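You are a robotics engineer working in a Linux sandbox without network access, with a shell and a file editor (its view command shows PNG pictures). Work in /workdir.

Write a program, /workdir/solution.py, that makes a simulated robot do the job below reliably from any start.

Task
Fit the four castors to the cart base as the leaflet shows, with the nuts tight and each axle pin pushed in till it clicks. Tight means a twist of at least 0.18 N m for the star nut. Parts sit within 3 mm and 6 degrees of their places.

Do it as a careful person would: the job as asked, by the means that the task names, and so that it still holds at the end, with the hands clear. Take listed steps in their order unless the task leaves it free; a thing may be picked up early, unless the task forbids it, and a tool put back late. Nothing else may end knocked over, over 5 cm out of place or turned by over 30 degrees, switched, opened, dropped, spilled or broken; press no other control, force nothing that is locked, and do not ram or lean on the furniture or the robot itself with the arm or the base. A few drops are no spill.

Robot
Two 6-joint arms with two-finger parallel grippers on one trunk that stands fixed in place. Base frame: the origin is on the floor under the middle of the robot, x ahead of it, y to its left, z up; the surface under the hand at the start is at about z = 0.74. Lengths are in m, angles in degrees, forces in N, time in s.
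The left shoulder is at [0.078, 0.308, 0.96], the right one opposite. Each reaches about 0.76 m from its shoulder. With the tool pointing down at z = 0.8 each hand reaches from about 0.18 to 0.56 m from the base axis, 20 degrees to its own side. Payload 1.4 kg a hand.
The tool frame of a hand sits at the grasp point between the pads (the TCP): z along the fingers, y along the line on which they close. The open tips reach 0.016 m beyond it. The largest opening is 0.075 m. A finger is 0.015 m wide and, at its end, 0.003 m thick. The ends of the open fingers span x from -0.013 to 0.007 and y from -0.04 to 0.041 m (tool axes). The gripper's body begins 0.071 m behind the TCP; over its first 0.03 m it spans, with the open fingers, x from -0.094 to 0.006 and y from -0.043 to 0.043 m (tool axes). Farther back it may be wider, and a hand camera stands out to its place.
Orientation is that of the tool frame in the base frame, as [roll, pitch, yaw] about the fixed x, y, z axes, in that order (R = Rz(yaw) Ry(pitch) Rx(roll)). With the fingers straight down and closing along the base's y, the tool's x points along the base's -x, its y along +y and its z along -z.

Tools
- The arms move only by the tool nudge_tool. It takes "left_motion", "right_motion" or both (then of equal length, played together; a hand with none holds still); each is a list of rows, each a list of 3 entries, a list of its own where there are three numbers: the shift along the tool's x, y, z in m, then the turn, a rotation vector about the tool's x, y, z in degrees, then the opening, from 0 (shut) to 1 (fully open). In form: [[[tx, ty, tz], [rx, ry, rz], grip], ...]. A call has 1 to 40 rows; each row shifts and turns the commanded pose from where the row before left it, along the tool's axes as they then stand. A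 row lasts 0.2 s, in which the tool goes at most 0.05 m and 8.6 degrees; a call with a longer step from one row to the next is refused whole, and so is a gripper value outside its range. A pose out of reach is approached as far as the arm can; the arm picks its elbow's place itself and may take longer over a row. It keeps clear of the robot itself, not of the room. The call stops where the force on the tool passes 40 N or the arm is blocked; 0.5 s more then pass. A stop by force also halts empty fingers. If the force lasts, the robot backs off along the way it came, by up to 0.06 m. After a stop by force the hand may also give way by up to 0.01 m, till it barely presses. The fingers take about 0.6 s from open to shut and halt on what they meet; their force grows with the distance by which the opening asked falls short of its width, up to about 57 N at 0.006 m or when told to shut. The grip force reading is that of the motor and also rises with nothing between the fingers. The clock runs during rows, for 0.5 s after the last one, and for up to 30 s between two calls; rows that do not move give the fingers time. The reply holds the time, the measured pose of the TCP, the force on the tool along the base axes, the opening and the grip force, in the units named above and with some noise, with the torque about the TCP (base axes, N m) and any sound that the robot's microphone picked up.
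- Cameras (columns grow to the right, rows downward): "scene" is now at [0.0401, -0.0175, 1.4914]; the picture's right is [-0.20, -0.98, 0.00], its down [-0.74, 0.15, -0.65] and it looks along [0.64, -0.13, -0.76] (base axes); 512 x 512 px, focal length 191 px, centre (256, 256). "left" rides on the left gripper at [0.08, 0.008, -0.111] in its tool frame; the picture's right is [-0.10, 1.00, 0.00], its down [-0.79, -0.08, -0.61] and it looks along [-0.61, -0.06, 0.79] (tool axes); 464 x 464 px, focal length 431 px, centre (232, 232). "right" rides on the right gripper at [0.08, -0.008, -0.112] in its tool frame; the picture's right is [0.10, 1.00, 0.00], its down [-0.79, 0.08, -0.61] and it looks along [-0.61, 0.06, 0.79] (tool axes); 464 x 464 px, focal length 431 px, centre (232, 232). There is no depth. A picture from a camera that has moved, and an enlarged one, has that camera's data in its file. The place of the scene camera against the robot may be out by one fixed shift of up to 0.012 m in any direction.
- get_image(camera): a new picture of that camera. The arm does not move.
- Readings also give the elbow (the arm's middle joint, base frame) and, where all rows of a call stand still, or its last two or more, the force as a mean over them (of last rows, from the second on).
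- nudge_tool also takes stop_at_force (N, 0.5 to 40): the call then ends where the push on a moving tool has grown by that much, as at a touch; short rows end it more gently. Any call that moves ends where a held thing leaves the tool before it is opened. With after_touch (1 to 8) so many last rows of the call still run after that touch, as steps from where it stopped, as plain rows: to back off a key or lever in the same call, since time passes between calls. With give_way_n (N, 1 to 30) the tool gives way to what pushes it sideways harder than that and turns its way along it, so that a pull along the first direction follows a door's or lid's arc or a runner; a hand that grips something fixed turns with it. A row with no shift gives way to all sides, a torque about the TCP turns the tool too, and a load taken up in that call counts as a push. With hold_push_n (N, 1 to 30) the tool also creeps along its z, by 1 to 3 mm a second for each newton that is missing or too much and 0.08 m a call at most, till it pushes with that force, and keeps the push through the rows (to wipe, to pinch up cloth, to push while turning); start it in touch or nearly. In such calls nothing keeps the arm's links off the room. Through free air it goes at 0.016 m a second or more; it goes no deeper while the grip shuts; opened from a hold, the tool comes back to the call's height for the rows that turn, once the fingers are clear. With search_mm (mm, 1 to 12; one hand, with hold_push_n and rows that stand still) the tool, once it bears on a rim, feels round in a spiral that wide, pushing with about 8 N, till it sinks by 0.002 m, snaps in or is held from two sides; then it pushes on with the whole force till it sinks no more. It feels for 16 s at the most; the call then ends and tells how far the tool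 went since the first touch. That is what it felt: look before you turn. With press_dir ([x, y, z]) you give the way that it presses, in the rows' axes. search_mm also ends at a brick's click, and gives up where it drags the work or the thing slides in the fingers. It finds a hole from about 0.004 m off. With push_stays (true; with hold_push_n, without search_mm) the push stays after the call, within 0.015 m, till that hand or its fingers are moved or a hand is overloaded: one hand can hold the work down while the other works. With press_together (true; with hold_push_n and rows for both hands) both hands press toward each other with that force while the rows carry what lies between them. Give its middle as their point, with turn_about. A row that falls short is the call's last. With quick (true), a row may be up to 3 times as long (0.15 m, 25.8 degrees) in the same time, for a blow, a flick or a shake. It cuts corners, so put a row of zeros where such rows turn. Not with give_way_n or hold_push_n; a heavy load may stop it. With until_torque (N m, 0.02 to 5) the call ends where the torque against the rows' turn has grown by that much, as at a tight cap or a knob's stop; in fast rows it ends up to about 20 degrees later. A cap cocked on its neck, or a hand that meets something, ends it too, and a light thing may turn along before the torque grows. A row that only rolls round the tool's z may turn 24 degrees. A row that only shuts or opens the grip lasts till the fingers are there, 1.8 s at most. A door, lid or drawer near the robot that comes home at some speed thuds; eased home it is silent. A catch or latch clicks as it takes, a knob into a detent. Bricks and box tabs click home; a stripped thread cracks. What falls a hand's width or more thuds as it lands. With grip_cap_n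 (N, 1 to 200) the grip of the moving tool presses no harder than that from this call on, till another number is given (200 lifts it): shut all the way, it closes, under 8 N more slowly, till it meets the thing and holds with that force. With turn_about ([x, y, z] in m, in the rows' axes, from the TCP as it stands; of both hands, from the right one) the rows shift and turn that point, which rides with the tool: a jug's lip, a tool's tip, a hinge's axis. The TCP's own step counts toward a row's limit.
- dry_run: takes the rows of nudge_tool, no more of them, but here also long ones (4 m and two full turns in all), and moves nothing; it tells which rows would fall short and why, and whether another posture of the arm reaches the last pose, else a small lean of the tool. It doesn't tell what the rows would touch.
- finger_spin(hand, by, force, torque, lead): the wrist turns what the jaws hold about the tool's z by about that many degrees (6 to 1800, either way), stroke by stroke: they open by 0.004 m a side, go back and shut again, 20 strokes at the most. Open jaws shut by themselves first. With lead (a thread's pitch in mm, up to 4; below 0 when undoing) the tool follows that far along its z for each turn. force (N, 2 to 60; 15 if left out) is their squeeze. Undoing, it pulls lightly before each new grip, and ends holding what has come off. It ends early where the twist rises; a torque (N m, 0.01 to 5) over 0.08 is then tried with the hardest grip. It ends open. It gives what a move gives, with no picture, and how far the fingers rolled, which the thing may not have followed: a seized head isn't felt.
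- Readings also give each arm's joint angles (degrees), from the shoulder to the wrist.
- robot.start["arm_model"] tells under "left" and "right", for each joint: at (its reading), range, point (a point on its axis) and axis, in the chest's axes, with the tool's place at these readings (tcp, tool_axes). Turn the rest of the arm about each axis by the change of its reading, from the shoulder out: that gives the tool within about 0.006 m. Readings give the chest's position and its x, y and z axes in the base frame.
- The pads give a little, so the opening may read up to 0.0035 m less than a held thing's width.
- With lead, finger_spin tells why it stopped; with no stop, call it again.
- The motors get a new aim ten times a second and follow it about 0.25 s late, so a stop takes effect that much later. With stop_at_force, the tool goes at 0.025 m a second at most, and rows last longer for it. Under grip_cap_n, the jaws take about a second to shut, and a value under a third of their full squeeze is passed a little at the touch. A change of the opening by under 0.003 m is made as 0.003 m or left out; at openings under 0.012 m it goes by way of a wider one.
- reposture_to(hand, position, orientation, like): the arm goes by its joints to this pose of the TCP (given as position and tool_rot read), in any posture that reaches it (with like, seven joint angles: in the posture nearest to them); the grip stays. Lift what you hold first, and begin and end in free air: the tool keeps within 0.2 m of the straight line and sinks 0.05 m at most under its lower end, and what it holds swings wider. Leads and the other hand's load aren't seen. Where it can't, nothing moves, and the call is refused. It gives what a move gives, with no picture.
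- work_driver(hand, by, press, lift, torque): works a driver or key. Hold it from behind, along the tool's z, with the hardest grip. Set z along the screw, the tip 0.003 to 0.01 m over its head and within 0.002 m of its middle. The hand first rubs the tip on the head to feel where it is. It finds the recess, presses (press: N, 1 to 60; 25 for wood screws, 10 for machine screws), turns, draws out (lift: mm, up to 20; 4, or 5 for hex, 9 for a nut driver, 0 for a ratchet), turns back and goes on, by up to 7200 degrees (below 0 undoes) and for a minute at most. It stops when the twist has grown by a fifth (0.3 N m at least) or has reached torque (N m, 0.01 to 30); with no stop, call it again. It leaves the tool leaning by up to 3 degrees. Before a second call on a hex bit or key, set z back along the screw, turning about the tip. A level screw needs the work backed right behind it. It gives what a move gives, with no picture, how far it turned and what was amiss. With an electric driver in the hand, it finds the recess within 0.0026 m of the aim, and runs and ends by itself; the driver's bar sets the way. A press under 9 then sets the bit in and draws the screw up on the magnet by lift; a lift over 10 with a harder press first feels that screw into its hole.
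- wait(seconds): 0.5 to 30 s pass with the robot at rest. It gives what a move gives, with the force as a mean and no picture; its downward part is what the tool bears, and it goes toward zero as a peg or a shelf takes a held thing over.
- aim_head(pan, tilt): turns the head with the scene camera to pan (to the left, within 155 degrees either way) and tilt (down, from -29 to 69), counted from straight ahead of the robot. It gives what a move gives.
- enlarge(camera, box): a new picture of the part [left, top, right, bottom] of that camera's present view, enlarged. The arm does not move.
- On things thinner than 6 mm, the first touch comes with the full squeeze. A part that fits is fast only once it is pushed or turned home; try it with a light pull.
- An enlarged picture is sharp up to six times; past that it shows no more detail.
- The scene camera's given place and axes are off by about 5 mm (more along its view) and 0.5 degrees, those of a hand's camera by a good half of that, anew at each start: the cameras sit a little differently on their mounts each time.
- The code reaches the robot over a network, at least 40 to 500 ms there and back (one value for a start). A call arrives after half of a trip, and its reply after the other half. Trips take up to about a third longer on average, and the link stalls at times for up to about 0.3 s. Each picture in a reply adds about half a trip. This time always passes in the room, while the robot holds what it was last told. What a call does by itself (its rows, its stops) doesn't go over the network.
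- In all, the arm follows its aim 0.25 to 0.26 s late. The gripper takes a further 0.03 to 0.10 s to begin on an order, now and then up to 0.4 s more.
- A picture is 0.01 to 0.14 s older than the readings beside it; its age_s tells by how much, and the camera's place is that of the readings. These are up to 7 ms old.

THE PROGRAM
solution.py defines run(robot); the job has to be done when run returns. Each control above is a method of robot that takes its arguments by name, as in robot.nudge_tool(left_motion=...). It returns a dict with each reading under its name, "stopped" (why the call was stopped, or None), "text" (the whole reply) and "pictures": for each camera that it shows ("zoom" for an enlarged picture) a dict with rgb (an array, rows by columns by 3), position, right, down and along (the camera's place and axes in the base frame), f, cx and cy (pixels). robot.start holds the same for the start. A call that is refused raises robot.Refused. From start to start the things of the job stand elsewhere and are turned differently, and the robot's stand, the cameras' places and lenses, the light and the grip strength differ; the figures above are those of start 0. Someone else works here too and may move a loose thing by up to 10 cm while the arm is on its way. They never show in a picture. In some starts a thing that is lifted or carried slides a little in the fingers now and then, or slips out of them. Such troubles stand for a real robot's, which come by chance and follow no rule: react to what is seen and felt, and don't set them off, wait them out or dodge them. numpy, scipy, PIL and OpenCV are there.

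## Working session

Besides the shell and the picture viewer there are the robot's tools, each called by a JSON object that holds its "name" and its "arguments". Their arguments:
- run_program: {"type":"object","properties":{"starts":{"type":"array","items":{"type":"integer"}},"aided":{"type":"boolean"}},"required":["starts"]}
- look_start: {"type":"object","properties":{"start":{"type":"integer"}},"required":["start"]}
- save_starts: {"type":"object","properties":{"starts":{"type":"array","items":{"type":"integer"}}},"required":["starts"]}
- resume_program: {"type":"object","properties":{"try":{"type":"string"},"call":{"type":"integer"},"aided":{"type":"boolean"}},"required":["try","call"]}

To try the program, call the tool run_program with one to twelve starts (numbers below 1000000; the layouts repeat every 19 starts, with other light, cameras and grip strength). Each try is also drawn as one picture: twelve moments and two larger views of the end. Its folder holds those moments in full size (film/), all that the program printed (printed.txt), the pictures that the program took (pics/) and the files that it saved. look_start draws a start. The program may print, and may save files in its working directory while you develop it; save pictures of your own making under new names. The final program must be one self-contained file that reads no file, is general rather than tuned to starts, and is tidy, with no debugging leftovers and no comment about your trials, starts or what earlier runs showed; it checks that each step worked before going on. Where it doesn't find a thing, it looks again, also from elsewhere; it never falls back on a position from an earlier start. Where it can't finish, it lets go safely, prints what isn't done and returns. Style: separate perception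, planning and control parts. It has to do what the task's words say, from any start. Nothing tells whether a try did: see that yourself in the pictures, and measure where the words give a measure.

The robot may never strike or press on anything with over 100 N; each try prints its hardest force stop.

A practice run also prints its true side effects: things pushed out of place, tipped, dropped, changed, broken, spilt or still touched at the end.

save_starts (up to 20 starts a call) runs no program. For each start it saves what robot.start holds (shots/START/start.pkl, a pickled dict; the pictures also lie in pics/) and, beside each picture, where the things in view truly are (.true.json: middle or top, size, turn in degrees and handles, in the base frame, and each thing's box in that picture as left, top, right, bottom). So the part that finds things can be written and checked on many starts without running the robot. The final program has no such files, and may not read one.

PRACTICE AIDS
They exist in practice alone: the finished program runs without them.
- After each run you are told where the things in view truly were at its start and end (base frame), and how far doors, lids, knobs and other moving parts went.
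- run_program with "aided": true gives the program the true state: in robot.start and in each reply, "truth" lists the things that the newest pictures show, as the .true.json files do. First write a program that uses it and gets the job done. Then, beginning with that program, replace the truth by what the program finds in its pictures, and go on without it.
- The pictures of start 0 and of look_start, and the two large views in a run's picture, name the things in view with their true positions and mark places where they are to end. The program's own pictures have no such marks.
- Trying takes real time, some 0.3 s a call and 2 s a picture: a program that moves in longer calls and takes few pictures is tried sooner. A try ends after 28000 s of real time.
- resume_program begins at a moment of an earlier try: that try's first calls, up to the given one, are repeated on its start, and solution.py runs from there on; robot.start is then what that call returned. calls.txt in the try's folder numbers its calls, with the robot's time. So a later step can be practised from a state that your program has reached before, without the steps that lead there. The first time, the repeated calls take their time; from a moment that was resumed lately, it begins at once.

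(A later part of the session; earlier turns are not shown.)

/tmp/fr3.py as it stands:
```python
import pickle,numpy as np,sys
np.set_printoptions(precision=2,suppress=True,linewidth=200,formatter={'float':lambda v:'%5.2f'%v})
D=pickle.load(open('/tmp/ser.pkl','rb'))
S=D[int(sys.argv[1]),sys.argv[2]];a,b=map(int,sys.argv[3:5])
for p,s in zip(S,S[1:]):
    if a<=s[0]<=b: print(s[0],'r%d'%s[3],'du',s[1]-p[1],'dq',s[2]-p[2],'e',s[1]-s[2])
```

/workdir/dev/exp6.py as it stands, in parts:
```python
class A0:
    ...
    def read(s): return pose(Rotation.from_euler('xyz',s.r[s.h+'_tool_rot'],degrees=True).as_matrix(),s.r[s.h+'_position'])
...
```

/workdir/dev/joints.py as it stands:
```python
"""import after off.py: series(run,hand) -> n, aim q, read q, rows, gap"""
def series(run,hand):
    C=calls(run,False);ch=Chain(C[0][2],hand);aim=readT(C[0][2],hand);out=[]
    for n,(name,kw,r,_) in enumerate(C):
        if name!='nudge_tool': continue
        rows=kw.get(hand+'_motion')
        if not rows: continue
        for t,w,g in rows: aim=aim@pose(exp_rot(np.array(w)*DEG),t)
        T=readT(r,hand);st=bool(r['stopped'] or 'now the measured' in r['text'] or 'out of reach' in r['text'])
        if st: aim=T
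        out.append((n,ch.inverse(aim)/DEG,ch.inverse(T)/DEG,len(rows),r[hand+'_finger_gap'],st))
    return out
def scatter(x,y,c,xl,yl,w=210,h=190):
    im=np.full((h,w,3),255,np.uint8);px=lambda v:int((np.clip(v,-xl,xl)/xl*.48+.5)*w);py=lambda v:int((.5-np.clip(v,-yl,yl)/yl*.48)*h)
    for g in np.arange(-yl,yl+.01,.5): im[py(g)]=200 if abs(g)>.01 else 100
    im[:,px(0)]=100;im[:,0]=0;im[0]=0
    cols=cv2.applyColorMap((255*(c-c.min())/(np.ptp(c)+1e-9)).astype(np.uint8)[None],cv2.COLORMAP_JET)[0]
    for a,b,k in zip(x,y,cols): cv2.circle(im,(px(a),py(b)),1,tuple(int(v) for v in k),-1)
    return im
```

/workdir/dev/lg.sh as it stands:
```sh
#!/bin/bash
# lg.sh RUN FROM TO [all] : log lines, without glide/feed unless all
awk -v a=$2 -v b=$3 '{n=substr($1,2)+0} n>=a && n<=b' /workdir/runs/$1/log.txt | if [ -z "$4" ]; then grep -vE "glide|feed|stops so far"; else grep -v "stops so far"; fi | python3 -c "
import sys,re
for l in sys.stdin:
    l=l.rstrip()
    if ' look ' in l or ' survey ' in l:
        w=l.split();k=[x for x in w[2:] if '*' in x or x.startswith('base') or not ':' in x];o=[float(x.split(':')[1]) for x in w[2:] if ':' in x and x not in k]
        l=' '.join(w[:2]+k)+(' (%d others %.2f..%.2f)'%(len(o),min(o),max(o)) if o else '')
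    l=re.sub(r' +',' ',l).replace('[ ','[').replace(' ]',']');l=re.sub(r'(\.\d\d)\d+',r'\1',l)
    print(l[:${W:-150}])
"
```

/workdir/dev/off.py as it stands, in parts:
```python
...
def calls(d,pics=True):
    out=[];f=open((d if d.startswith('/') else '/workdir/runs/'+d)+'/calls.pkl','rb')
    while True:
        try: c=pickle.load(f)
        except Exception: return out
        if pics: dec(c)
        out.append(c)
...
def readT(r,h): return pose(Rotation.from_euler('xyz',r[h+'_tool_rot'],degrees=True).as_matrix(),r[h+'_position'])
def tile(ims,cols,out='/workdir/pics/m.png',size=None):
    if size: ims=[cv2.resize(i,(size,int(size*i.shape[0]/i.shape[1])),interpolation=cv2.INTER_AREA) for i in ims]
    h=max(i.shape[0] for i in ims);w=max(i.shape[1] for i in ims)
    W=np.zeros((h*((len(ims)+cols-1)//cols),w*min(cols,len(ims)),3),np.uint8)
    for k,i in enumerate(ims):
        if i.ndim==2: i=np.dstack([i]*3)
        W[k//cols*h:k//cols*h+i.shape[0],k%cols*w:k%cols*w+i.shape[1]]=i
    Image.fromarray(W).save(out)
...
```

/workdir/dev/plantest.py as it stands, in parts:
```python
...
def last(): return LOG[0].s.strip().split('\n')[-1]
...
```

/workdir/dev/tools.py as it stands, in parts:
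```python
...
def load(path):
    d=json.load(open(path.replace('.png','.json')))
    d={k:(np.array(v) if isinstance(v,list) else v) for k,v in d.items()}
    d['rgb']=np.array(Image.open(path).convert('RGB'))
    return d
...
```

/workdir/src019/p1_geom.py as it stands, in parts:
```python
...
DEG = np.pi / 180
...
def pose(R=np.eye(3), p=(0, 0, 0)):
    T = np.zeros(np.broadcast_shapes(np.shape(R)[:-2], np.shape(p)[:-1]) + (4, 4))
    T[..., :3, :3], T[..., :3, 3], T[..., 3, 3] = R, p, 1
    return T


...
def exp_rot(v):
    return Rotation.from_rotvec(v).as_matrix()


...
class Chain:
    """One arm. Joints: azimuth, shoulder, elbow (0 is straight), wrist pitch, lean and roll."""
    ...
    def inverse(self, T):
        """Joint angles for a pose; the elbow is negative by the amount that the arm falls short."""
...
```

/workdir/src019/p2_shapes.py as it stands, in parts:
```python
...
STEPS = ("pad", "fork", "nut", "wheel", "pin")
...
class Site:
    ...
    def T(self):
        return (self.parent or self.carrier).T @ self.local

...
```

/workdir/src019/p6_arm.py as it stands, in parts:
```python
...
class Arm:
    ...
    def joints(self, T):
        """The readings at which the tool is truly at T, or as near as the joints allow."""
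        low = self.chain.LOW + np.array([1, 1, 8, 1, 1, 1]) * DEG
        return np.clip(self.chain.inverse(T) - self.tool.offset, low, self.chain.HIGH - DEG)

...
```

```bash
cd /workdir && python3 /tmp/fr3.py 6 right 758 808; dev/lg.sh 019_start6 758 791 a
```

```text
758 r1 du [-0.04  0.49  0.24 -0.66 -0.18  0.03] dq [-0.07  0.69  0.08 -0.30 -0.11  0.31] e [ 0.24  0.58  0.18 -0.34 -0.02  0.94]
759 r5 du [ 0.00  0.00  0.00  0.00  0.00  0.00] dq [ 0.01 -0.12  0.33  0.36  0.03 -0.26] e [ 0.23  0.71 -0.15 -0.70 -0.05  1.20]
760 r3 du [-0.23 -2.93 -2.85  5.92  0.05 -1.20] dq [-0.21 -1.56 -1.93  4.40 -0.00 -0.62] e [ 0.21 -0.66 -1.06  0.83  0.00  0.62]
762 r14 du [-31.85  1.19 -6.03 -16.06 -17.32 -83.42] dq [-31.53  0.32 -7.49 -14.67 -16.93 -82.91] e [-0.11  0.21  0.40 -0.56 -0.39  0.11]
764 r2 du [-0.36  1.99 -0.72  0.44 -0.22 -0.17] dq [-0.22  2.17 -1.50  0.61 -0.19 -0.57] e [-0.26  0.03  1.18 -0.73 -0.42  0.51]
765 r2 du [-0.11 -1.20  3.20 -1.61 -0.27  0.42] dq [-0.19  0.21  2.93 -1.68 -0.44  0.28] e [-0.18 -1.38  1.45 -0.65 -0.25  0.65]
766 r1 du [ 0.07 -1.74  2.36 -1.00  0.05  0.27] dq [ 0.04 -0.97  1.37  0.02  0.05  0.06] e [-0.15 -2.15  2.44 -1.68 -0.25  0.86]
767 r1 du [ 0.09 -1.70  2.53 -1.30  0.03  0.35] dq [ 0.02 -2.18  3.20 -1.88 -0.31  0.34] e [-0.08 -1.67  1.77 -1.10  0.09  0.87]
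769 r1 du [-0.01  2.76 -6.73  7.42 -0.47 -0.78] dq [-0.01  0.77 -6.21  6.73 -0.23 -0.49] e [-0.08  0.31  1.25 -0.40 -0.15  0.59]
770 r2 du [ 0.02 -0.08  1.30 -0.02 -0.28 -0.40] dq [ 0.03  0.38  0.78  0.03 -0.21 -0.28] e [-0.08 -0.15  1.77 -0.45 -0.22  0.47]
771 r1 du [ 0.05 -0.76  1.88 -0.49 -0.12 -0.15] dq [ 0.07 -0.01  2.12 -0.91 -0.08 -0.25] e [-0.10 -0.90  1.54 -0.03 -0.27  0.57]
773 r1 du [ 0.05 -0.83  1.52 -0.69  0.01  0.05] dq [-0.02 -0.49  1.64 -1.66 -0.00  0.05] e [-0.04 -1.25  1.42  0.94 -0.25  0.57]
774 r1 du [ 0.05 -0.83  1.51 -0.68  0.01  0.05] dq [ 0.02 -0.73  1.31 -1.19 -0.01 -0.01] e [-0.01 -1.35  1.62  1.44 -0.23  0.62]
775 r1 du [ 0.05 -0.83  1.51 -0.68  0.01  0.05] dq [ 0.02 -0.83  1.56 -1.43  0.00 -0.02] e [ 0.02 -1.34  1.57  2.19 -0.22  0.69]
776 r1 du [ 0.05 -0.82  1.50 -0.68  0.01  0.05] dq [-0.01 -0.76  1.36 -1.21  0.02  0.05] e [ 0.08 -1.41  1.71  2.72 -0.23  0.68]
777 r1 du [ 0.04 -0.61  1.11 -0.50  0.01  0.03] dq [ 0.05 -0.60  1.11 -1.00  0.09  0.02] e [ 0.07 -1.41  1.71  3.23 -0.30  0.70]
778 r2 du [-0.20  3.25 -5.91  2.65 -0.06 -0.19] dq [-0.11  1.29 -4.54  5.17 -0.01 -0.00] e [-0.02  0.55  0.34  0.71 -0.36  0.52]
780 r4 du [-0.36 13.05 -24.71 11.71  0.08 -1.23] dq [-0.18 13.79 -24.82 12.23 -0.05 -1.06] e [-0.20 -0.19  0.46  0.19 -0.23  0.34]
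782 r1 du [ 0.18 -6.94 12.57 -8.99  0.40 -0.06] dq [ 0.07 -5.25 10.77 -7.63  0.04 -0.12] e [-0.09 -1.88  2.26 -1.17  0.13  0.40]
783 r1 du [ 0.00 -2.88  4.37 -2.12  0.11  0.34] dq [-0.00 -2.59  4.34 -1.76 -0.04 -0.09] e [-0.08 -2.17  2.29 -1.52  0.27  0.83]
784 r1 du [ 0.05 -1.57  2.61 -1.35  0.23  0.45] dq [ 0.16 -1.99  3.06 -1.74  0.25  0.40] e [-0.19 -1.75  1.84 -1.14  0.25  0.88]
785 r1 du [-0.02 -1.24  2.25 -1.04 -0.01  0.22] dq [-0.14 -1.26  2.36 -1.10 -0.01 -0.04] e [-0.07 -1.73  1.72 -1.07  0.25  1.14]
787 r1 du [ 0.19 -1.26  2.60 -0.72  0.13  0.59] dq [ 0.08 -1.46  3.12 -1.23  0.17  0.84] e [ 0.04 -1.53  1.20 -0.57  0.22  0.88]
788 r1 du [ 0.19 -1.05  1.93 -0.73  0.04  0.07] dq [ 0.15 -1.05  2.00 -0.96 -0.08  0.05] e [ 0.08 -1.53  1.13 -0.34  0.34  0.91]
789 r1 du [ 0.13 -1.06  1.91 -0.71  0.11  0.09] dq [ 0.02 -0.79  1.29 -0.49  0.04  0.11] e [ 0.20 -1.80  1.75 -0.56  0.40  0.88]
791 r1 du [ 0.05 -0.77  1.40 -0.62  0.01  0.05] dq [-0.01 -0.60  0.96 -0.86  0.07 -0.03] e [ 0.25 -1.97  2.19 -0.32  0.35  0.96]
792 r1 du [ 0.05 -0.77  1.39 -0.62  0.01  0.05] dq [-0.01 -1.14  2.04 -1.91 -0.06 -0.07] e [ 0.31 -1.60  1.55  0.97  0.43  1.08]
793 r1 du [ 0.05 -0.77  1.39 -0.62  0.01  0.05] dq [ 0.04 -0.46  0.86 -0.79  0.11  0.11] e [ 0.32 -1.91  2.08  1.14  0.33  1.01]
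794 r1 du [ 0.05 -0.77  1.39 -0.62  0.01  0.05] dq [-0.00 -1.00  1.57 -1.40 -0.09 -0.05] e [ 0.37 -1.69  1.90  1.91  0.43  1.11]
795 r1 du [ 0.03 -0.53  0.96 -0.43  0.01  0.03] dq [ 0.03 -0.42  0.79 -0.76  0.11  0.10] e [ 0.37 -1.80  2.07  2.25  0.33  1.05]
796 r2 du [-0.21  3.15 -5.62  2.46 -0.07 -0.19] dq [-0.04  1.14 -4.43  4.70 -0.09 -0.13] e [ 0.20  0.22  0.88  0.01  0.35  0.99]
798 r4 du [-0.46 12.25 -20.62  9.49 -0.48 -1.24] dq [-0.32 12.55 -20.99 10.03 -0.22 -0.67] e [ 0.06 -0.08  1.24 -0.53  0.10  0.42]
800 r1 du [-0.09 -3.87  6.79 -3.86  0.19  0.07] dq [ 0.13 -1.71  6.25 -3.21  0.11 -0.00] e [-0.16 -2.24  1.79 -1.18  0.18  0.49]
801 r2 du [-0.05 -3.10  3.86 -2.06  0.15  0.41] dq [-0.04 -3.20  3.01 -1.51  0.11  0.16] e [-0.17 -2.14  2.63 -1.73  0.22  0.74]
802 r1 du [ 0.03 -1.40  2.79 -1.37  0.08  0.34] dq [ 0.01 -1.82  3.60 -1.88 -0.01  0.19] e [-0.14 -1.72  1.83 -1.22  0.31  0.89]
803 r1 du [ 0.07 -1.13  2.18 -0.99  0.18  0.25] dq [-0.01 -1.22  2.46 -1.23  0.03  0.09] e [-0.07 -1.63  1.55 -0.98  0.46  1.06]
805 r1 du [ 0.17 -1.09  1.70 -0.48  0.17  0.28] dq [ 0.14 -0.97  1.53 -0.52  0.23  0.60] e [-0.04 -1.75  1.72 -0.93  0.40  0.74]
806 r1 du [ 0.12 -1.18  2.18 -0.96  0.00 -0.06] dq [-0.03 -1.30  2.42 -1.04 -0.13 -0.03] e [ 0.11 -1.63  1.48 -0.85  0.52  0.71]
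807 r1 du [ 0.27 -1.09  1.96 -0.87  0.11 -0.07] dq [ 0.19 -1.00  1.56 -0.99  0.50  0.06] e [ 0.20 -1.71  1.88 -0.73  0.13  0.58]
[758] glide 0.0 left 0.1 [-0.62 -0.78 -0.01 -0.14 0.1 -0.25]
[759] gripped pin gap 12.2 short 0.1
[761] look pin*:0.49 base:0.62 (5 others 0.11..0.77)
[761] held pin 0.49 gap 12.2 vs grip [-0.68 0.03 -0.64 0.14 0.96 0.39]
[761] drop pin 0.5 0 [0.52 -0.22]
[763] look (5 others 0.54..0.72)
[765] glide 40.9 left 39.9 [-0.01 -0.25 -9.59 -0.21 0.96 0.29]
[766] glide 36.5 left 35.1 [0.01 -0.67 -7.97 -0.31 1.36 0.25]
[767] glide 32.2 left 31.3 [-0.01 0.19 -4.08 0.23 0.56 0.06]
[768] look pin*:0.50 (6 others 0.13..0.76)
[769] glide 27.9 left 32.4 [0. 0.44 13.59 0.26 -3.01 -0.68]
[770] glide 23.5 left 27.6 [-0. 0.41 6.64 0.19 -1.81 -0.33]
[771] glide 19.2 left 20.8 [-0.01 0.16 -2.9 -0. -0.62 0.01]
[772] look pin*:0.59 (6 others 0.33..0.80)
[772] gate pin aim 0.0 [-31.58 1.12 -2.67] 0.6 true-belief [-3.6 -1.2 5.8]
[773] feed 18.5 left 21.0 [0. 0.] [0.03 -1.43 -5.19 0.1 -0.86 -0.49]
[774] feed 15.5 left 20.9 [0. 0.] [0.03 -1.22 -4.85 0.21 -1.46 -0.46]
[775] feed 12.5 left 20.6 [0. 0.] [0.03 -1.11 -4.75 0.32 -2.16 -0.43]
[776] feed 9.5 left 20.3 [0. 0.] [0.03 -1.28 -4.42 0.42 -2.76 -0.49]
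[777] feed 7.3 left 19.9 [0. 0.] [0.03 -1.17 -4.26 0.43 -3.26 -0.48]
[779] look pin*:0.61 (6 others 0.31..0.78)
[779] entered pin left 20.2 [-30.21 1.32 4.71] 1.7 true-belief [-4.2 -0.9 5.5]
[781] look (5 others 0.50..0.72)
[783] glide 40.9 left 39.1 [-0.01 0.06 -3.68 -0.11 0.79 0.6]
[784] glide 36.5 left 35.8 [-0.02 0.64 -0.58 -0.13 0.09 0.31]
[785] glide 32.2 left 31.6 [0.03 -1.14 -0.74 -0.12 0.09 0.21]
[786] look pin*:0.56 (5 others 0.40..0.80)
[787] glide 27.9 left 28.7 [0.04 -1.34 0.41 0.08 -0.36 -0.16]
[788] glide 23.5 left 24.5 [0.01 -0.3 0.03 0.18 -0.36 -0.03]
[789] glide 19.2 left 21.6 [0.02 -0.58 0.64 0.17 -0.35 -0.13]
[790] look pin*:0.59 (6 others 0.35..0.79)
[790] gate pin aim -1.2 [-32.27 2.66 -0.74] 0.5 true-belief [-4.5 -0.9 4.8]
[791] feed 19.2 left 22.0 [0. 0.] [0.07 -2.25 2.15 0.09 -0.94 -0.29]
```

```bash
cd /workdir && cat > /tmp/nz.py <<'E'
exec(open('/workdir/dev/off.py').read())
C=calls('019_start6',False);h='right';ch=Chain(C[0][2],h)
print([k for k in C[783][2] if k not in('pictures',)]); print([k for k in C[786][2]])
for n in range(782,792):
    r=C[n][2]
    if h+'_position' in r:
        print(n,C[n][0][:5],np.array(r[h+'_position'])*1e3,r[h+'_tool_rot'],r.get(h+'_joint angles'),ch.inverse(readT(r,h))/DEG)
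# idle arm
h='left';L=[c[2] for c in C[730:860] if h+'_position' in c[2]]
print(np.std([r[h+'_position'] for r in L],0)*1e3,np.std([np.unwrap(np.array([r[h+'_tool_rot'] for r in L]),period=360,axis=0)][0],0),np.std([r[h+'_joint angles'] for r in L],0))
E
python3 /tmp/nz.py
```

```text
['stopped', 'text', 'time', 'left_position', 'left_tool_rot', 'left_ft_force', 'left_wrist_torque', 'left_finger_gap', 'left_grip_force', 'left_joint angles', 'left_elbow', 'right_position', 'right_tool_rot', 'right_ft_force', 'right_wrist_torque', 'right_finger_gap', 'right_grip_force', 'right_joint angles', 'right_elbow', "right joints allow a turn about the tool's z of", 'chest position', 'chest axes', 'head pan, tilt', 'truth']
['stopped', 'text', 'taken', 'truth', 'pictures']
782 nudge [ 588.9 -209.8  835.3] [-179.7, 20.8, -177.3] [10.0, 57.3, 0.0, 52.6, 49.5, 92.8, 6.8] [10.01 57.25 38.93 63.21  2.89  6.84]
783 nudge [ 581.4 -211.1  837.5] [-179.7, 20.8, -177.2] [10.0, 54.6, 0.0, 57.2, 47.6, 92.9, 6.8] [10.01 54.66 43.28 61.45  2.85  6.75]
784 nudge [ 578.  -210.6  840.8] [-179.7, 21.5, -177.5] [10.2, 52.6, 0.0, 60.2, 45.9, 93.1, 7.1] [10.18 52.67 46.33 59.71  3.1   7.15]
785 nudge [ 573.9 -212.6  840.6] [-179.7, 21.5, -177.6] [10.1, 51.5, 0.0, 62.3, 45.0, 93.1, 7.1] [10.04 51.41 48.7  58.6   3.09  7.12]
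787 nudge [ 566.5 -213.   838.3] [-179.8, 21.1, -178.4] [10.1, 49.9, 0.0, 65.7, 43.5, 93.2, 7.9] [10.12 49.95 51.82 57.37  3.26  7.96]
788 nudge [ 562.3 -212.1  837.9] [-179.9, 21.1, -178.3] [10.3, 48.9, 0.0, 67.7, 42.6, 93.2, 8.0] [10.27 48.9  53.82 56.41  3.18  8.01]
789 nudge [ 559.4 -212.5  838.5] [-179.9, 21.1, -178.4] [10.3, 48.1, 0.0, 68.8, 42.2, 93.2, 8.1] [10.29 48.1  55.11 55.92  3.22  8.12]
791 nudge [ 559.3 -212.8  839.4] [-179.9, 21.6, -178.4] [10.3, 47.5, 0.0, 69.9, 41.2, 93.3, 8.1] [10.29 47.5  56.07 55.07  3.29  8.08]
[0.13 0.14 0.05] [0.04 0.   0.01] [0.   0.05 0.   0.03 0.   0.05 0.04]
```

```bash
cd /workdir && cat > /tmp/fr4.py <<'E'
exec(open('/workdir/dev/off.py').read());exec(open('/workdir/dev/joints.py').read())
import re
D=pickle.load(open('/tmp/ser.pkl','rb'));R=[]
for (s,h),S in D.items():
    G={int(l[1:l.index(']')]) for l in open('runs/019_start%d/log.txt'%s) if ' glide ' in l}
    for p,c in zip(S,S[1:]):
        if c[0] in G and p[0] in G and c[3]==1: R.append(np.r_[s,c[1]-p[1],c[2]-p[2],p[1]-p[2],c[1]-c[2],c[2]])
R=np.array(R);print(len(R));ims=[]
for j in (0,4,5):
    du,dq,e0,e1=R[:,1+j],R[:,7+j],R[:,13+j],R[:,19+j]
    ims+=[scatter(e0+du,dq,R[:,0],1,1,300,260)]
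    A=np.c_[du,e0,np.ones(len(R))];m=np.abs(du)<.4;w=np.linalg.lstsq(A[m],dq[m],rcond=None)[0];print(j,w,np.std(dq[m]-A[m]@w),np.std(dq[m]))
for j in (0,4,5):
    du,dq,e0,e1=R[:,1+j],R[:,7+j],R[:,13+j],R[:,19+j]
    ims+=[scatter(du,dq,R[:,0],.5,1,300,260)]
tile(ims,3)
E
python3 /tmp/fr4.py
```

```text
2708
0 [ 0.77  0.08 -0.  ] 0.0768138096224929 0.13102190166858824
4 [ 0.66  0.13 -0.  ] 0.12355498863604987 0.17655386991876235
5 [ 0.67  0.09 -0.01] 0.13155042407599532 0.18753141139408266
```

View /workdir/pics/m.png

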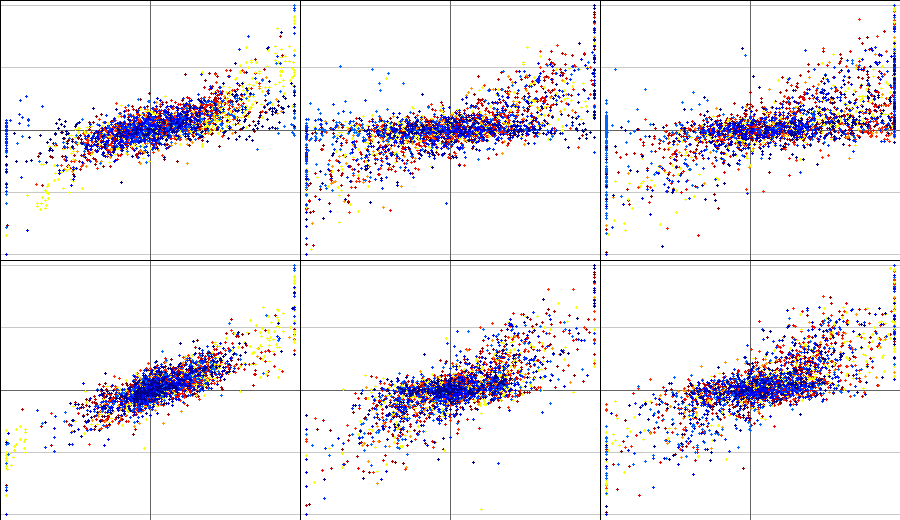

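```bash
cd /workdir && cat > /tmp/fr5.py <<'E'
exec(open('/workdir/dev/off.py').read());exec(open('/workdir/dev/joints.py').read())
D=pickle.load(open('/tmp/ser.pkl','rb'));R=[];Y=[]
for (s,h),S in D.items():
    G={int(l[1:l.index(']')]) for l in open('runs/019_start%d/log.txt'%s) if ' glide ' in l}
    for o,p,c in zip(S,S[1:],S[2:]):
        if c[0] in G and p[0] in G and c[3]==1 and p[3]==1: R.append(np.array([c[1]-p[1],c[2]-p[2],p[1]-o[1],p[2]-o[2],p[1]-p[2]]))
R=np.array(R);print(len(R))
for j in range(6):
    du,dq,du0,dq0,e0=R[:,:,j].T;m=(np.abs(du)<(.4 if j in(0,4,5) else 3))&(np.abs(du0)<(.6 if j in(0,4,5) else 3))
    A=np.c_[du,du0,dq0,e0,np.ones(len(R))];w=np.linalg.lstsq(A[m],dq[m],rcond=None)[0];res=dq-A@w;print(j,w,'%.3f'%np.std(res[m]));R[:,0,j]=np.where(m,res,0)
print(np.corrcoef(R[:,0].T))
# final gate errors in the logs
import re
for s in (3,4,5,6,8,10,17,18,19,21):
    L=open('runs/019_start%d/log.txt'%s).read().split('\n');last=None
    for l in L:
        if ' glide ' in l: last=l
        if ' gate ' in l and last: Y.append((l.split()[2],np.array(last[last.rindex('[')+1:-1].split(),float)))
for k in STEPS:
    a=np.array([y for n,y in Y if n==k]);print(k,len(a),'rms',np.sqrt((a**2).mean(0)),'med',np.median(np.abs(a),0))
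E
python3 /tmp/fr5.py
```

```text
2318
0 [ 0.6   0.32 -0.26  0.07 -0.  ] 0.074
1 [ 0.72  0.15 -0.03  0.12  0.01] 0.233
2 [ 0.88  0.34 -0.27  0.08 -0.04] 0.331
3 [ 0.92  0.28 -0.22  0.11  0.06] 0.315
4 [ 0.47  0.25 -0.21  0.13 -0.  ] 0.120
5 [ 0.49  0.29 -0.18  0.09 -0.  ] 0.126
[[ 1.   -0.06  0.03 -0.05  0.46  0.28]
 [-0.06  1.   -0.47  0.48 -0.05 -0.06]
 [ 0.03 -0.47  1.   -0.77  0.04  0.01]
 [-0.05  0.48 -0.77  1.   -0.05 -0.06]
 [ 0.46 -0.05  0.04 -0.05  1.    0.28]
 [ 0.28 -0.06  0.01 -0.06  0.28  1.  ]]
pad 29 rms [1.74 0.94 0.   0.27 0.46 0.14] med [0.49 0.39 0.   0.14 0.16 0.06]
fork 20 rms [1.23 0.82 0.   0.23 0.33 0.1 ] med [0.77 0.43 0.   0.14 0.2  0.06]
nut 22 rms [0.85 0.72 0.   0.21 0.26 0.13] med [0.51 0.42 0.   0.12 0.18 0.08]
wheel 20 rms [0.86 1.96 0.   0.55 0.27 0.12] med [0.45 0.59 0.   0.16 0.21 0.06]
pin 141 rms [0.09 2.28 6.38 1.19 3.96 1.11] med [0.01 0.64 0.48 0.09 0.15 0.12]
```

```bash
cd /workdir && for s in 5 19 21; do n=$(grep -m1 -n "was stopped" runs/019_start$s/log.txt | sed 's/.*\[\([0-9]*\)\].*/\1/'); n=$(grep -m1 "TROUBLE the hand was stopped" runs/019_start$s/log.txt | cut -d']' -f1 | tr -d '['); echo "--- $s $n"; W=190 dev/lg.sh 019_start$s $((n-8)) $((n+2)) | cut -c1-190| head -12; done; for s in 10 18; do tail -c 600 runs/019_start$s/printed.txt; done
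```

```text
--- 5 903
[896] HEARD stopped in row 2 (right hand): the force on the tool passed its limit at 42 N (the readings are from after the stop); the commanded pose is now the measured one ['stopped in row 
[901] HEARD None ['right hand out of reach, approached as far as the arm can: row 1 (row 1: joint 4 at its end (1 is at the shoulder); short by 0.01 m and 6.0 degrees)']
[902] adopt pin 1 0 [0.62 0.47 0.45 0.29 0.35 0.3 0.25]
[902] look pin*:0.65 (3 others 0.17..0.58)
[902] pick pin [0.41 -0.37 0.75] (1, -1) start 0.2 total 0.5 right grip 12 20 0
[903] HEARD None ['right hand out of reach, approached as far as the arm can: row 1 (row 1: joint 4 at its end (1 is at the shoulder); short by 0.01 m and 4.0 degrees)']
[903] TROUBLE the hand was stopped as it rose
[903] pick pin [0.41 -0.37 0.75] (1, -1) start 0.2 total 0.5 right grip 12 20 0
[904] HEARD None ['right hand out of reach, approached as far as the arm can: row 1 (row 1: joint 4 at its end (1 is at the shoulder); short by 0.01 m and 4.0 degrees)']
[904] TROUBLE the hand was stopped as it rose
[904] pick pin [0.41 -0.37 0.75] (1, -1) start 0.2 total 0.5 right grip 12 20 0
[905] HEARD None ['right hand out of reach, approached as far as the arm can: row 1 (row 1: joint 4 at its end (1 is at the shoulder); short by 0.01 m and 4.0 degrees)']
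--- 19 1264
[1257] HEARD stopped in row 4 (right hand): the force on the tool passed its limit at 46 N (the readings are from after the stop); the commanded pose is now the measured one ['stopped in row
[1262] adopt pin 1 0 [0.75 0.34 0.75 0.21 0.19 0.18 0.11]
[1262] look pin*:0.79 (3 others 0.46..0.67)
[1262] pick pin [0.41 -0.48 0.77] (1, -1) start 1.2 total 8.2 right grip 15 50 104
[1264] HEARD stopped in row 12 (right hand): the arm was blocked; the commanded pose is now the measured one ['the right forearm leant on something, up to 12 N', 'stopped in row 12 (right ha
[1264] TROUBLE the hand was stopped on its way
[1264] pick pin [0.41 -0.48 0.77] (1, -1) start 1.2 total 8.2 right grip 15 50 104
[1265] HEARD stopped in row 3 (right hand): the arm was blocked; the commanded pose is now the measured one ['the right forearm leant on something, up to 12 N', 'stopped in row 3 (right hand
[1265] TROUBLE the hand was stopped on its way
[1265] pick pin [0.41 -0.48 0.77] (1, -1) start 1.2 total 8.2 right grip 15 50 104
[1266] HEARD stopped in row 8 (right hand): the arm was blocked; the commanded pose is now the measured one ['the right forearm leant on something, up to 20 N', 'stopped in row 8 (right hand
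[1266] TROUBLE the hand was stopped on its way
--- 21 
 File "solution.py", line 2238, in run
 try: job.persist(job.advance,site)
 ~~~~~~~~~~~^^^^^^^^^^^^^^^^^^
 File "solution.py", line 2118, in persist
 raise Trouble(reason)
<run_path>.Trouble: the pin is no longer where it was

pad:+--+ fork:+--+ nut:+--+ wheel:+--+ pin:+--+ [] 1530 calls 4071 s
pad:+--+ fork:+--+ nut:+--+ wheel:+--+ pin:---+ ['pin@1396 the fingers did not get hold of the pin'] 1513 calls 3334 s
```

```bash
cd /workdir && W=230 dev/lg.sh 019_start5 884 897 | cut -c1-230| tail -9; python3 /tmp/fr3.py 5 right 893 903;  python3 - <<'E'
import pickle,numpy as np
np.set_printoptions(precision=1,suppress=True,linewidth=200)
D=pickle.load(open('/tmp/ser.pkl','rb'))
for k,a,b in ((5,895,903),(19,1255,1266)):
    for s in D[k,'right']:
        if a<=s[0]<=b: print(k,s[0],s[1],s[2],s[3])
E
W=200 dev/lg.sh 019_start19 1248 1258 | tail -6; head -c 900 runs/019_start10/printed.txt
```

```text
[889] look pin*:0.38 (6 others 0.41..0.81)
[889] entered pin left 11.4 [-21.41 0.73 6.98] 35.8 true-belief [-2.5 1.8 -9.8]
[891] look (4 others 0.00..0.59)
[891] drop pin inf 0 [0.53 -0.13]
[891] unload 5.3 [0.4 -0.38 0.76] [79.94 10.06]
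[894] look pin*:0.59 (3 others 0.39..0.76)
[896] HEARD stopped in row 2 (right hand): the force on the tool passed its limit at 42 N (the readings are from after the stop); the commanded pose is now the measured one ['stopped in row 2 (right hand): the force on the tool pa
893 r17 du [-45.00 16.05 -29.99 87.47 -28.26 15.91] dq [-44.47 15.38 -31.56 87.92 -27.72 15.46] e [-0.46 -0.61  1.48 -0.24 -0.36  0.58]
895 r14 du [-3.27 32.98 -36.62 10.66 -8.18 -10.13] dq [-3.50 28.01 -41.00 28.07 -10.34 -7.82] e [-0.23  4.36  5.85 -17.66  1.80 -1.73]
896 r8 du [-0.28 -14.38 11.64  8.54 -3.07  4.45] dq [-0.51 -10.03 17.50 -9.11 -1.28  2.72] e [ 0.00  0.00  0.00  0.00  0.00  0.00]
897 r1 du [ 0.00  0.33  0.00 -0.00 -0.00  0.00] dq [ 0.02  0.19 -0.77 -1.38  0.27 -0.15] e [-0.02  0.14  0.77  1.38 -0.27  0.15]
898 r1 du [ 0.00  0.33  0.00 -0.00  0.00  0.00] dq [ 0.01  0.04 -0.06  0.02 -0.00  0.01] e [-0.03  0.42  0.83  1.36 -0.26  0.15]
899 r1 du [ 0.00 -0.28  0.03 -0.00  0.00  0.00] dq [-0.03 -0.07  0.16 -0.14 -0.07 -0.00] e [-0.00  0.22  0.70  1.50 -0.19  0.15]
900 r4 du [ 0.00  0.00  0.00  0.00  0.00  0.00] dq [ 0.02  0.13 -0.25  0.15  0.05 -0.08] e [-0.02  0.08  0.95  1.35 -0.24  0.22]
901 r2 du [ 0.02 -0.08 -0.95 -1.35  0.24 -0.22] dq [ 0.00  0.00  0.00  0.00  0.00  0.00] e [ 0.00  0.00  0.00  0.00  0.00  0.00]
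903 r1 du [ 0.01  0.06 -0.07  0.01 -0.00  0.01] dq [ 0.01  0.06 -0.07  0.01 -0.00  0.01] e [ 0.00  0.00  0.00  0.00  0.00  0.00]
5 895 [-28.4  88.5  25.   96.1 -23.8  25.5] [-28.2  84.1  19.2 113.8 -25.6  27.3] 14
5 896 [-28.7  74.1  36.7 104.7 -26.9  30. ] [-28.7  74.1  36.7 104.7 -26.9  30. ] 8
5 897 [-28.7  74.4  36.7 104.7 -26.9  30. ] [-28.7  74.3  35.9 103.3 -26.6  29.8] 1
5 898 [-28.7  74.7  36.7 104.7 -26.9  30. ] [-28.7  74.3  35.9 103.3 -26.6  29.8] 1
5 899 [-28.7  74.4  36.7 104.7 -26.9  30. ] [-28.7  74.2  36.  103.2 -26.7  29.8] 1
5 900 [-28.7  74.4  36.7 104.7 -26.9  30. ] [-28.7  74.4  35.8 103.3 -26.6  29.8] 4
5 901 [-28.7  74.4  35.8 103.3 -26.6  29.8] [-28.7  74.4  35.8 103.3 -26.6  29.8] 2
5 903 [-28.7  74.4  35.7 103.3 -26.6  29.8] [-28.7  74.4  35.7 103.3 -26.6  29.8] 1
19 1256 [-28.9  82.2  22.7  94.5  -1.5   3.2] [-28.9  76.8  22.9 100.7  -1.3   3.3] 10
19 1257 [-28.9  79.6  17.9 104.7  -1.6   3.4] [-28.9  79.6  17.9 104.7  -1.6   3.4] 4
19 1258 [-28.9  80.   17.9 104.7  -1.6   3.4] [-28.8  79.2  18.6 104.3  -1.5   3.4] 1
19 1259 [-28.9  79.6  17.8 104.7  -1.6   3.4] [-28.9  78.6  19.7 103.5  -1.6   3.5] 1
19 1260 [-28.9  79.6  17.8 104.7  -1.6   3.4] [-28.8  78.2  20.3 103.   -2.2   3.5] 4
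19 1261 [-28.9  75.5  15.5 100.8  -2.2   3.4] [-28.6  75.7  16.3  98.8  -2.3   3.4] 2
19 1263 [-28.6  74.4   8.  100.8  -2.2   3.4] [-28.6  74.5   7.2  99.4  -2.2   3.3] 3
19 1264 [-41.6  55.7  34.6  98.  -26.7  43.4] [-41.6  55.7  34.6  98.  -26.7  43.4] 17
19 1265 [-41.9  55.7  35.8  98.6 -27.2  44.5] [-41.9  55.7  35.8  98.6 -27.2  44.5] 8
19 1266 [-44.7  53.9  47.3 100.1 -31.8  52.8] [-44.7  53.9  47.3 100.1 -31.8  52.8] 8
[1251] entered pin left 6.9 [-16.94 -0.18 8.98] 27.2 true-belief [-144.1 145.5 -48.]
[1253] look (3 others 0.00..0.35)
[1253] drop pin inf 0 [0.53 -0.22]
[1253] unload 9.1 [0.39 -0.47 0.76] [62.05 27.95]
[1255] look pin*:0.59 (1 others 0.62..0.62)
[1257] HEARD stopped in row 4 (right hand): the force on the tool passed its limit at 46 N (the readings are from after the stop); the commanded pose is now the measured one ['stopped in row 4 (right 
pad:+--+ fork:+--+ nut:+--+ wheel:+--+ pin:+--+ [] 1530 calls 4071 s
```

```bash
cd /workdir && python3 - <<'E'
from PIL import Image
import glob
f=sorted(glob.glob('runs/019_start19/film/*'));print(len(f),f[-3:])
im=Image.open(f[-1]);print(im.size);im.thumbnail((640,640));im.save('pics/m.png')
E
```

```text
12 ['runs/019_start19/film/09_1413s.png', 'runs/019_start19/film/10_1744s.png', 'runs/019_start19/film/11_2038s.png']
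(640, 400)
```

View /workdir/pics/m.png

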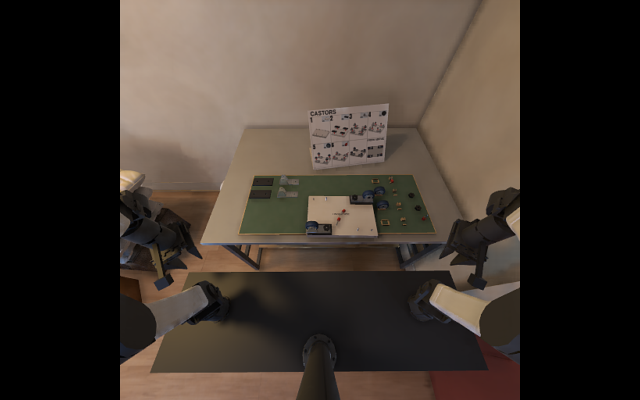

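```bash
cd /workdir && cat > /tmp/a.py <<'E'
exec(open('/workdir/dev/off.py').read())
C=calls('019_start5',False);h='right';ch=Chain(C[0][2],h)
for n in (896,901,903,904):
    name,kw,r,_=C[n];prev=[c for c in C[:n] if h+'_position' in c[2]][-1][2];T=readT(prev,h)
    for t,w,g in kw[h+'_motion']: T=T@pose(exp_rot(np.array(w)*DEG),t)
    print(n,len(kw[h+'_motion']),ch.inverse(T)/DEG,r[h+'_joint angles']);print([l for l in r['text'].split('\n') if 'reach' in l or 'stopped' in l])
print(C[0][2]['arm_model'][h]['range'])
E
python3 /tmp/a.py
```

```text
896 8 [-29.04  87.    17.31 101.33 -26.13  22.99] [-28.7, 74.1, 0.0, 50.4, 90.9, 63.2, 30.0]
['stopped in row 2 (right hand): the force on the tool passed its limit at 42 N (the readings are from after the stop); the commanded pose is now the measured one']
901 2 [-29.08  68.    37.    98.86 -26.22  29.1 ] [-28.7, 74.3, 0.0, 49.6, 89.5, 63.4, 29.8]
['right hand out of reach, approached as far as the arm can: row 1 (row 1: joint 4 at its end (1 is at the shoulder); short by 0.017 m and 6.0 degrees)']
903 1 [-28.65  72.32  36.16 100.8  -26.71  29.72] [-28.7, 74.4, 0.0, 49.6, 89.5, 63.4, 29.8]
['right hand out of reach, approached as far as the arm can: row 1 (row 1: joint 4 at its end (1 is at the shoulder); short by 0.013 m and 4.0 degrees)']
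904 1 [-28.68  72.49  35.79 100.8  -26.62  29.78] [-28.7, 74.4, 0.0, 49.6, 89.5, 63.4, 29.8]
['right hand out of reach, approached as far as the arm can: row 1 (row 1: joint 4 at its end (1 is at the shoulder); short by 0.013 m and 4.0 degrees)']
[[-148.0, 173.0], [-88.0, 118.0], [0.0, 0.0], [2.0, 175.0], [-88.0, 88.0], [2.0, 178.0], [-118.0, 118.0]]
```

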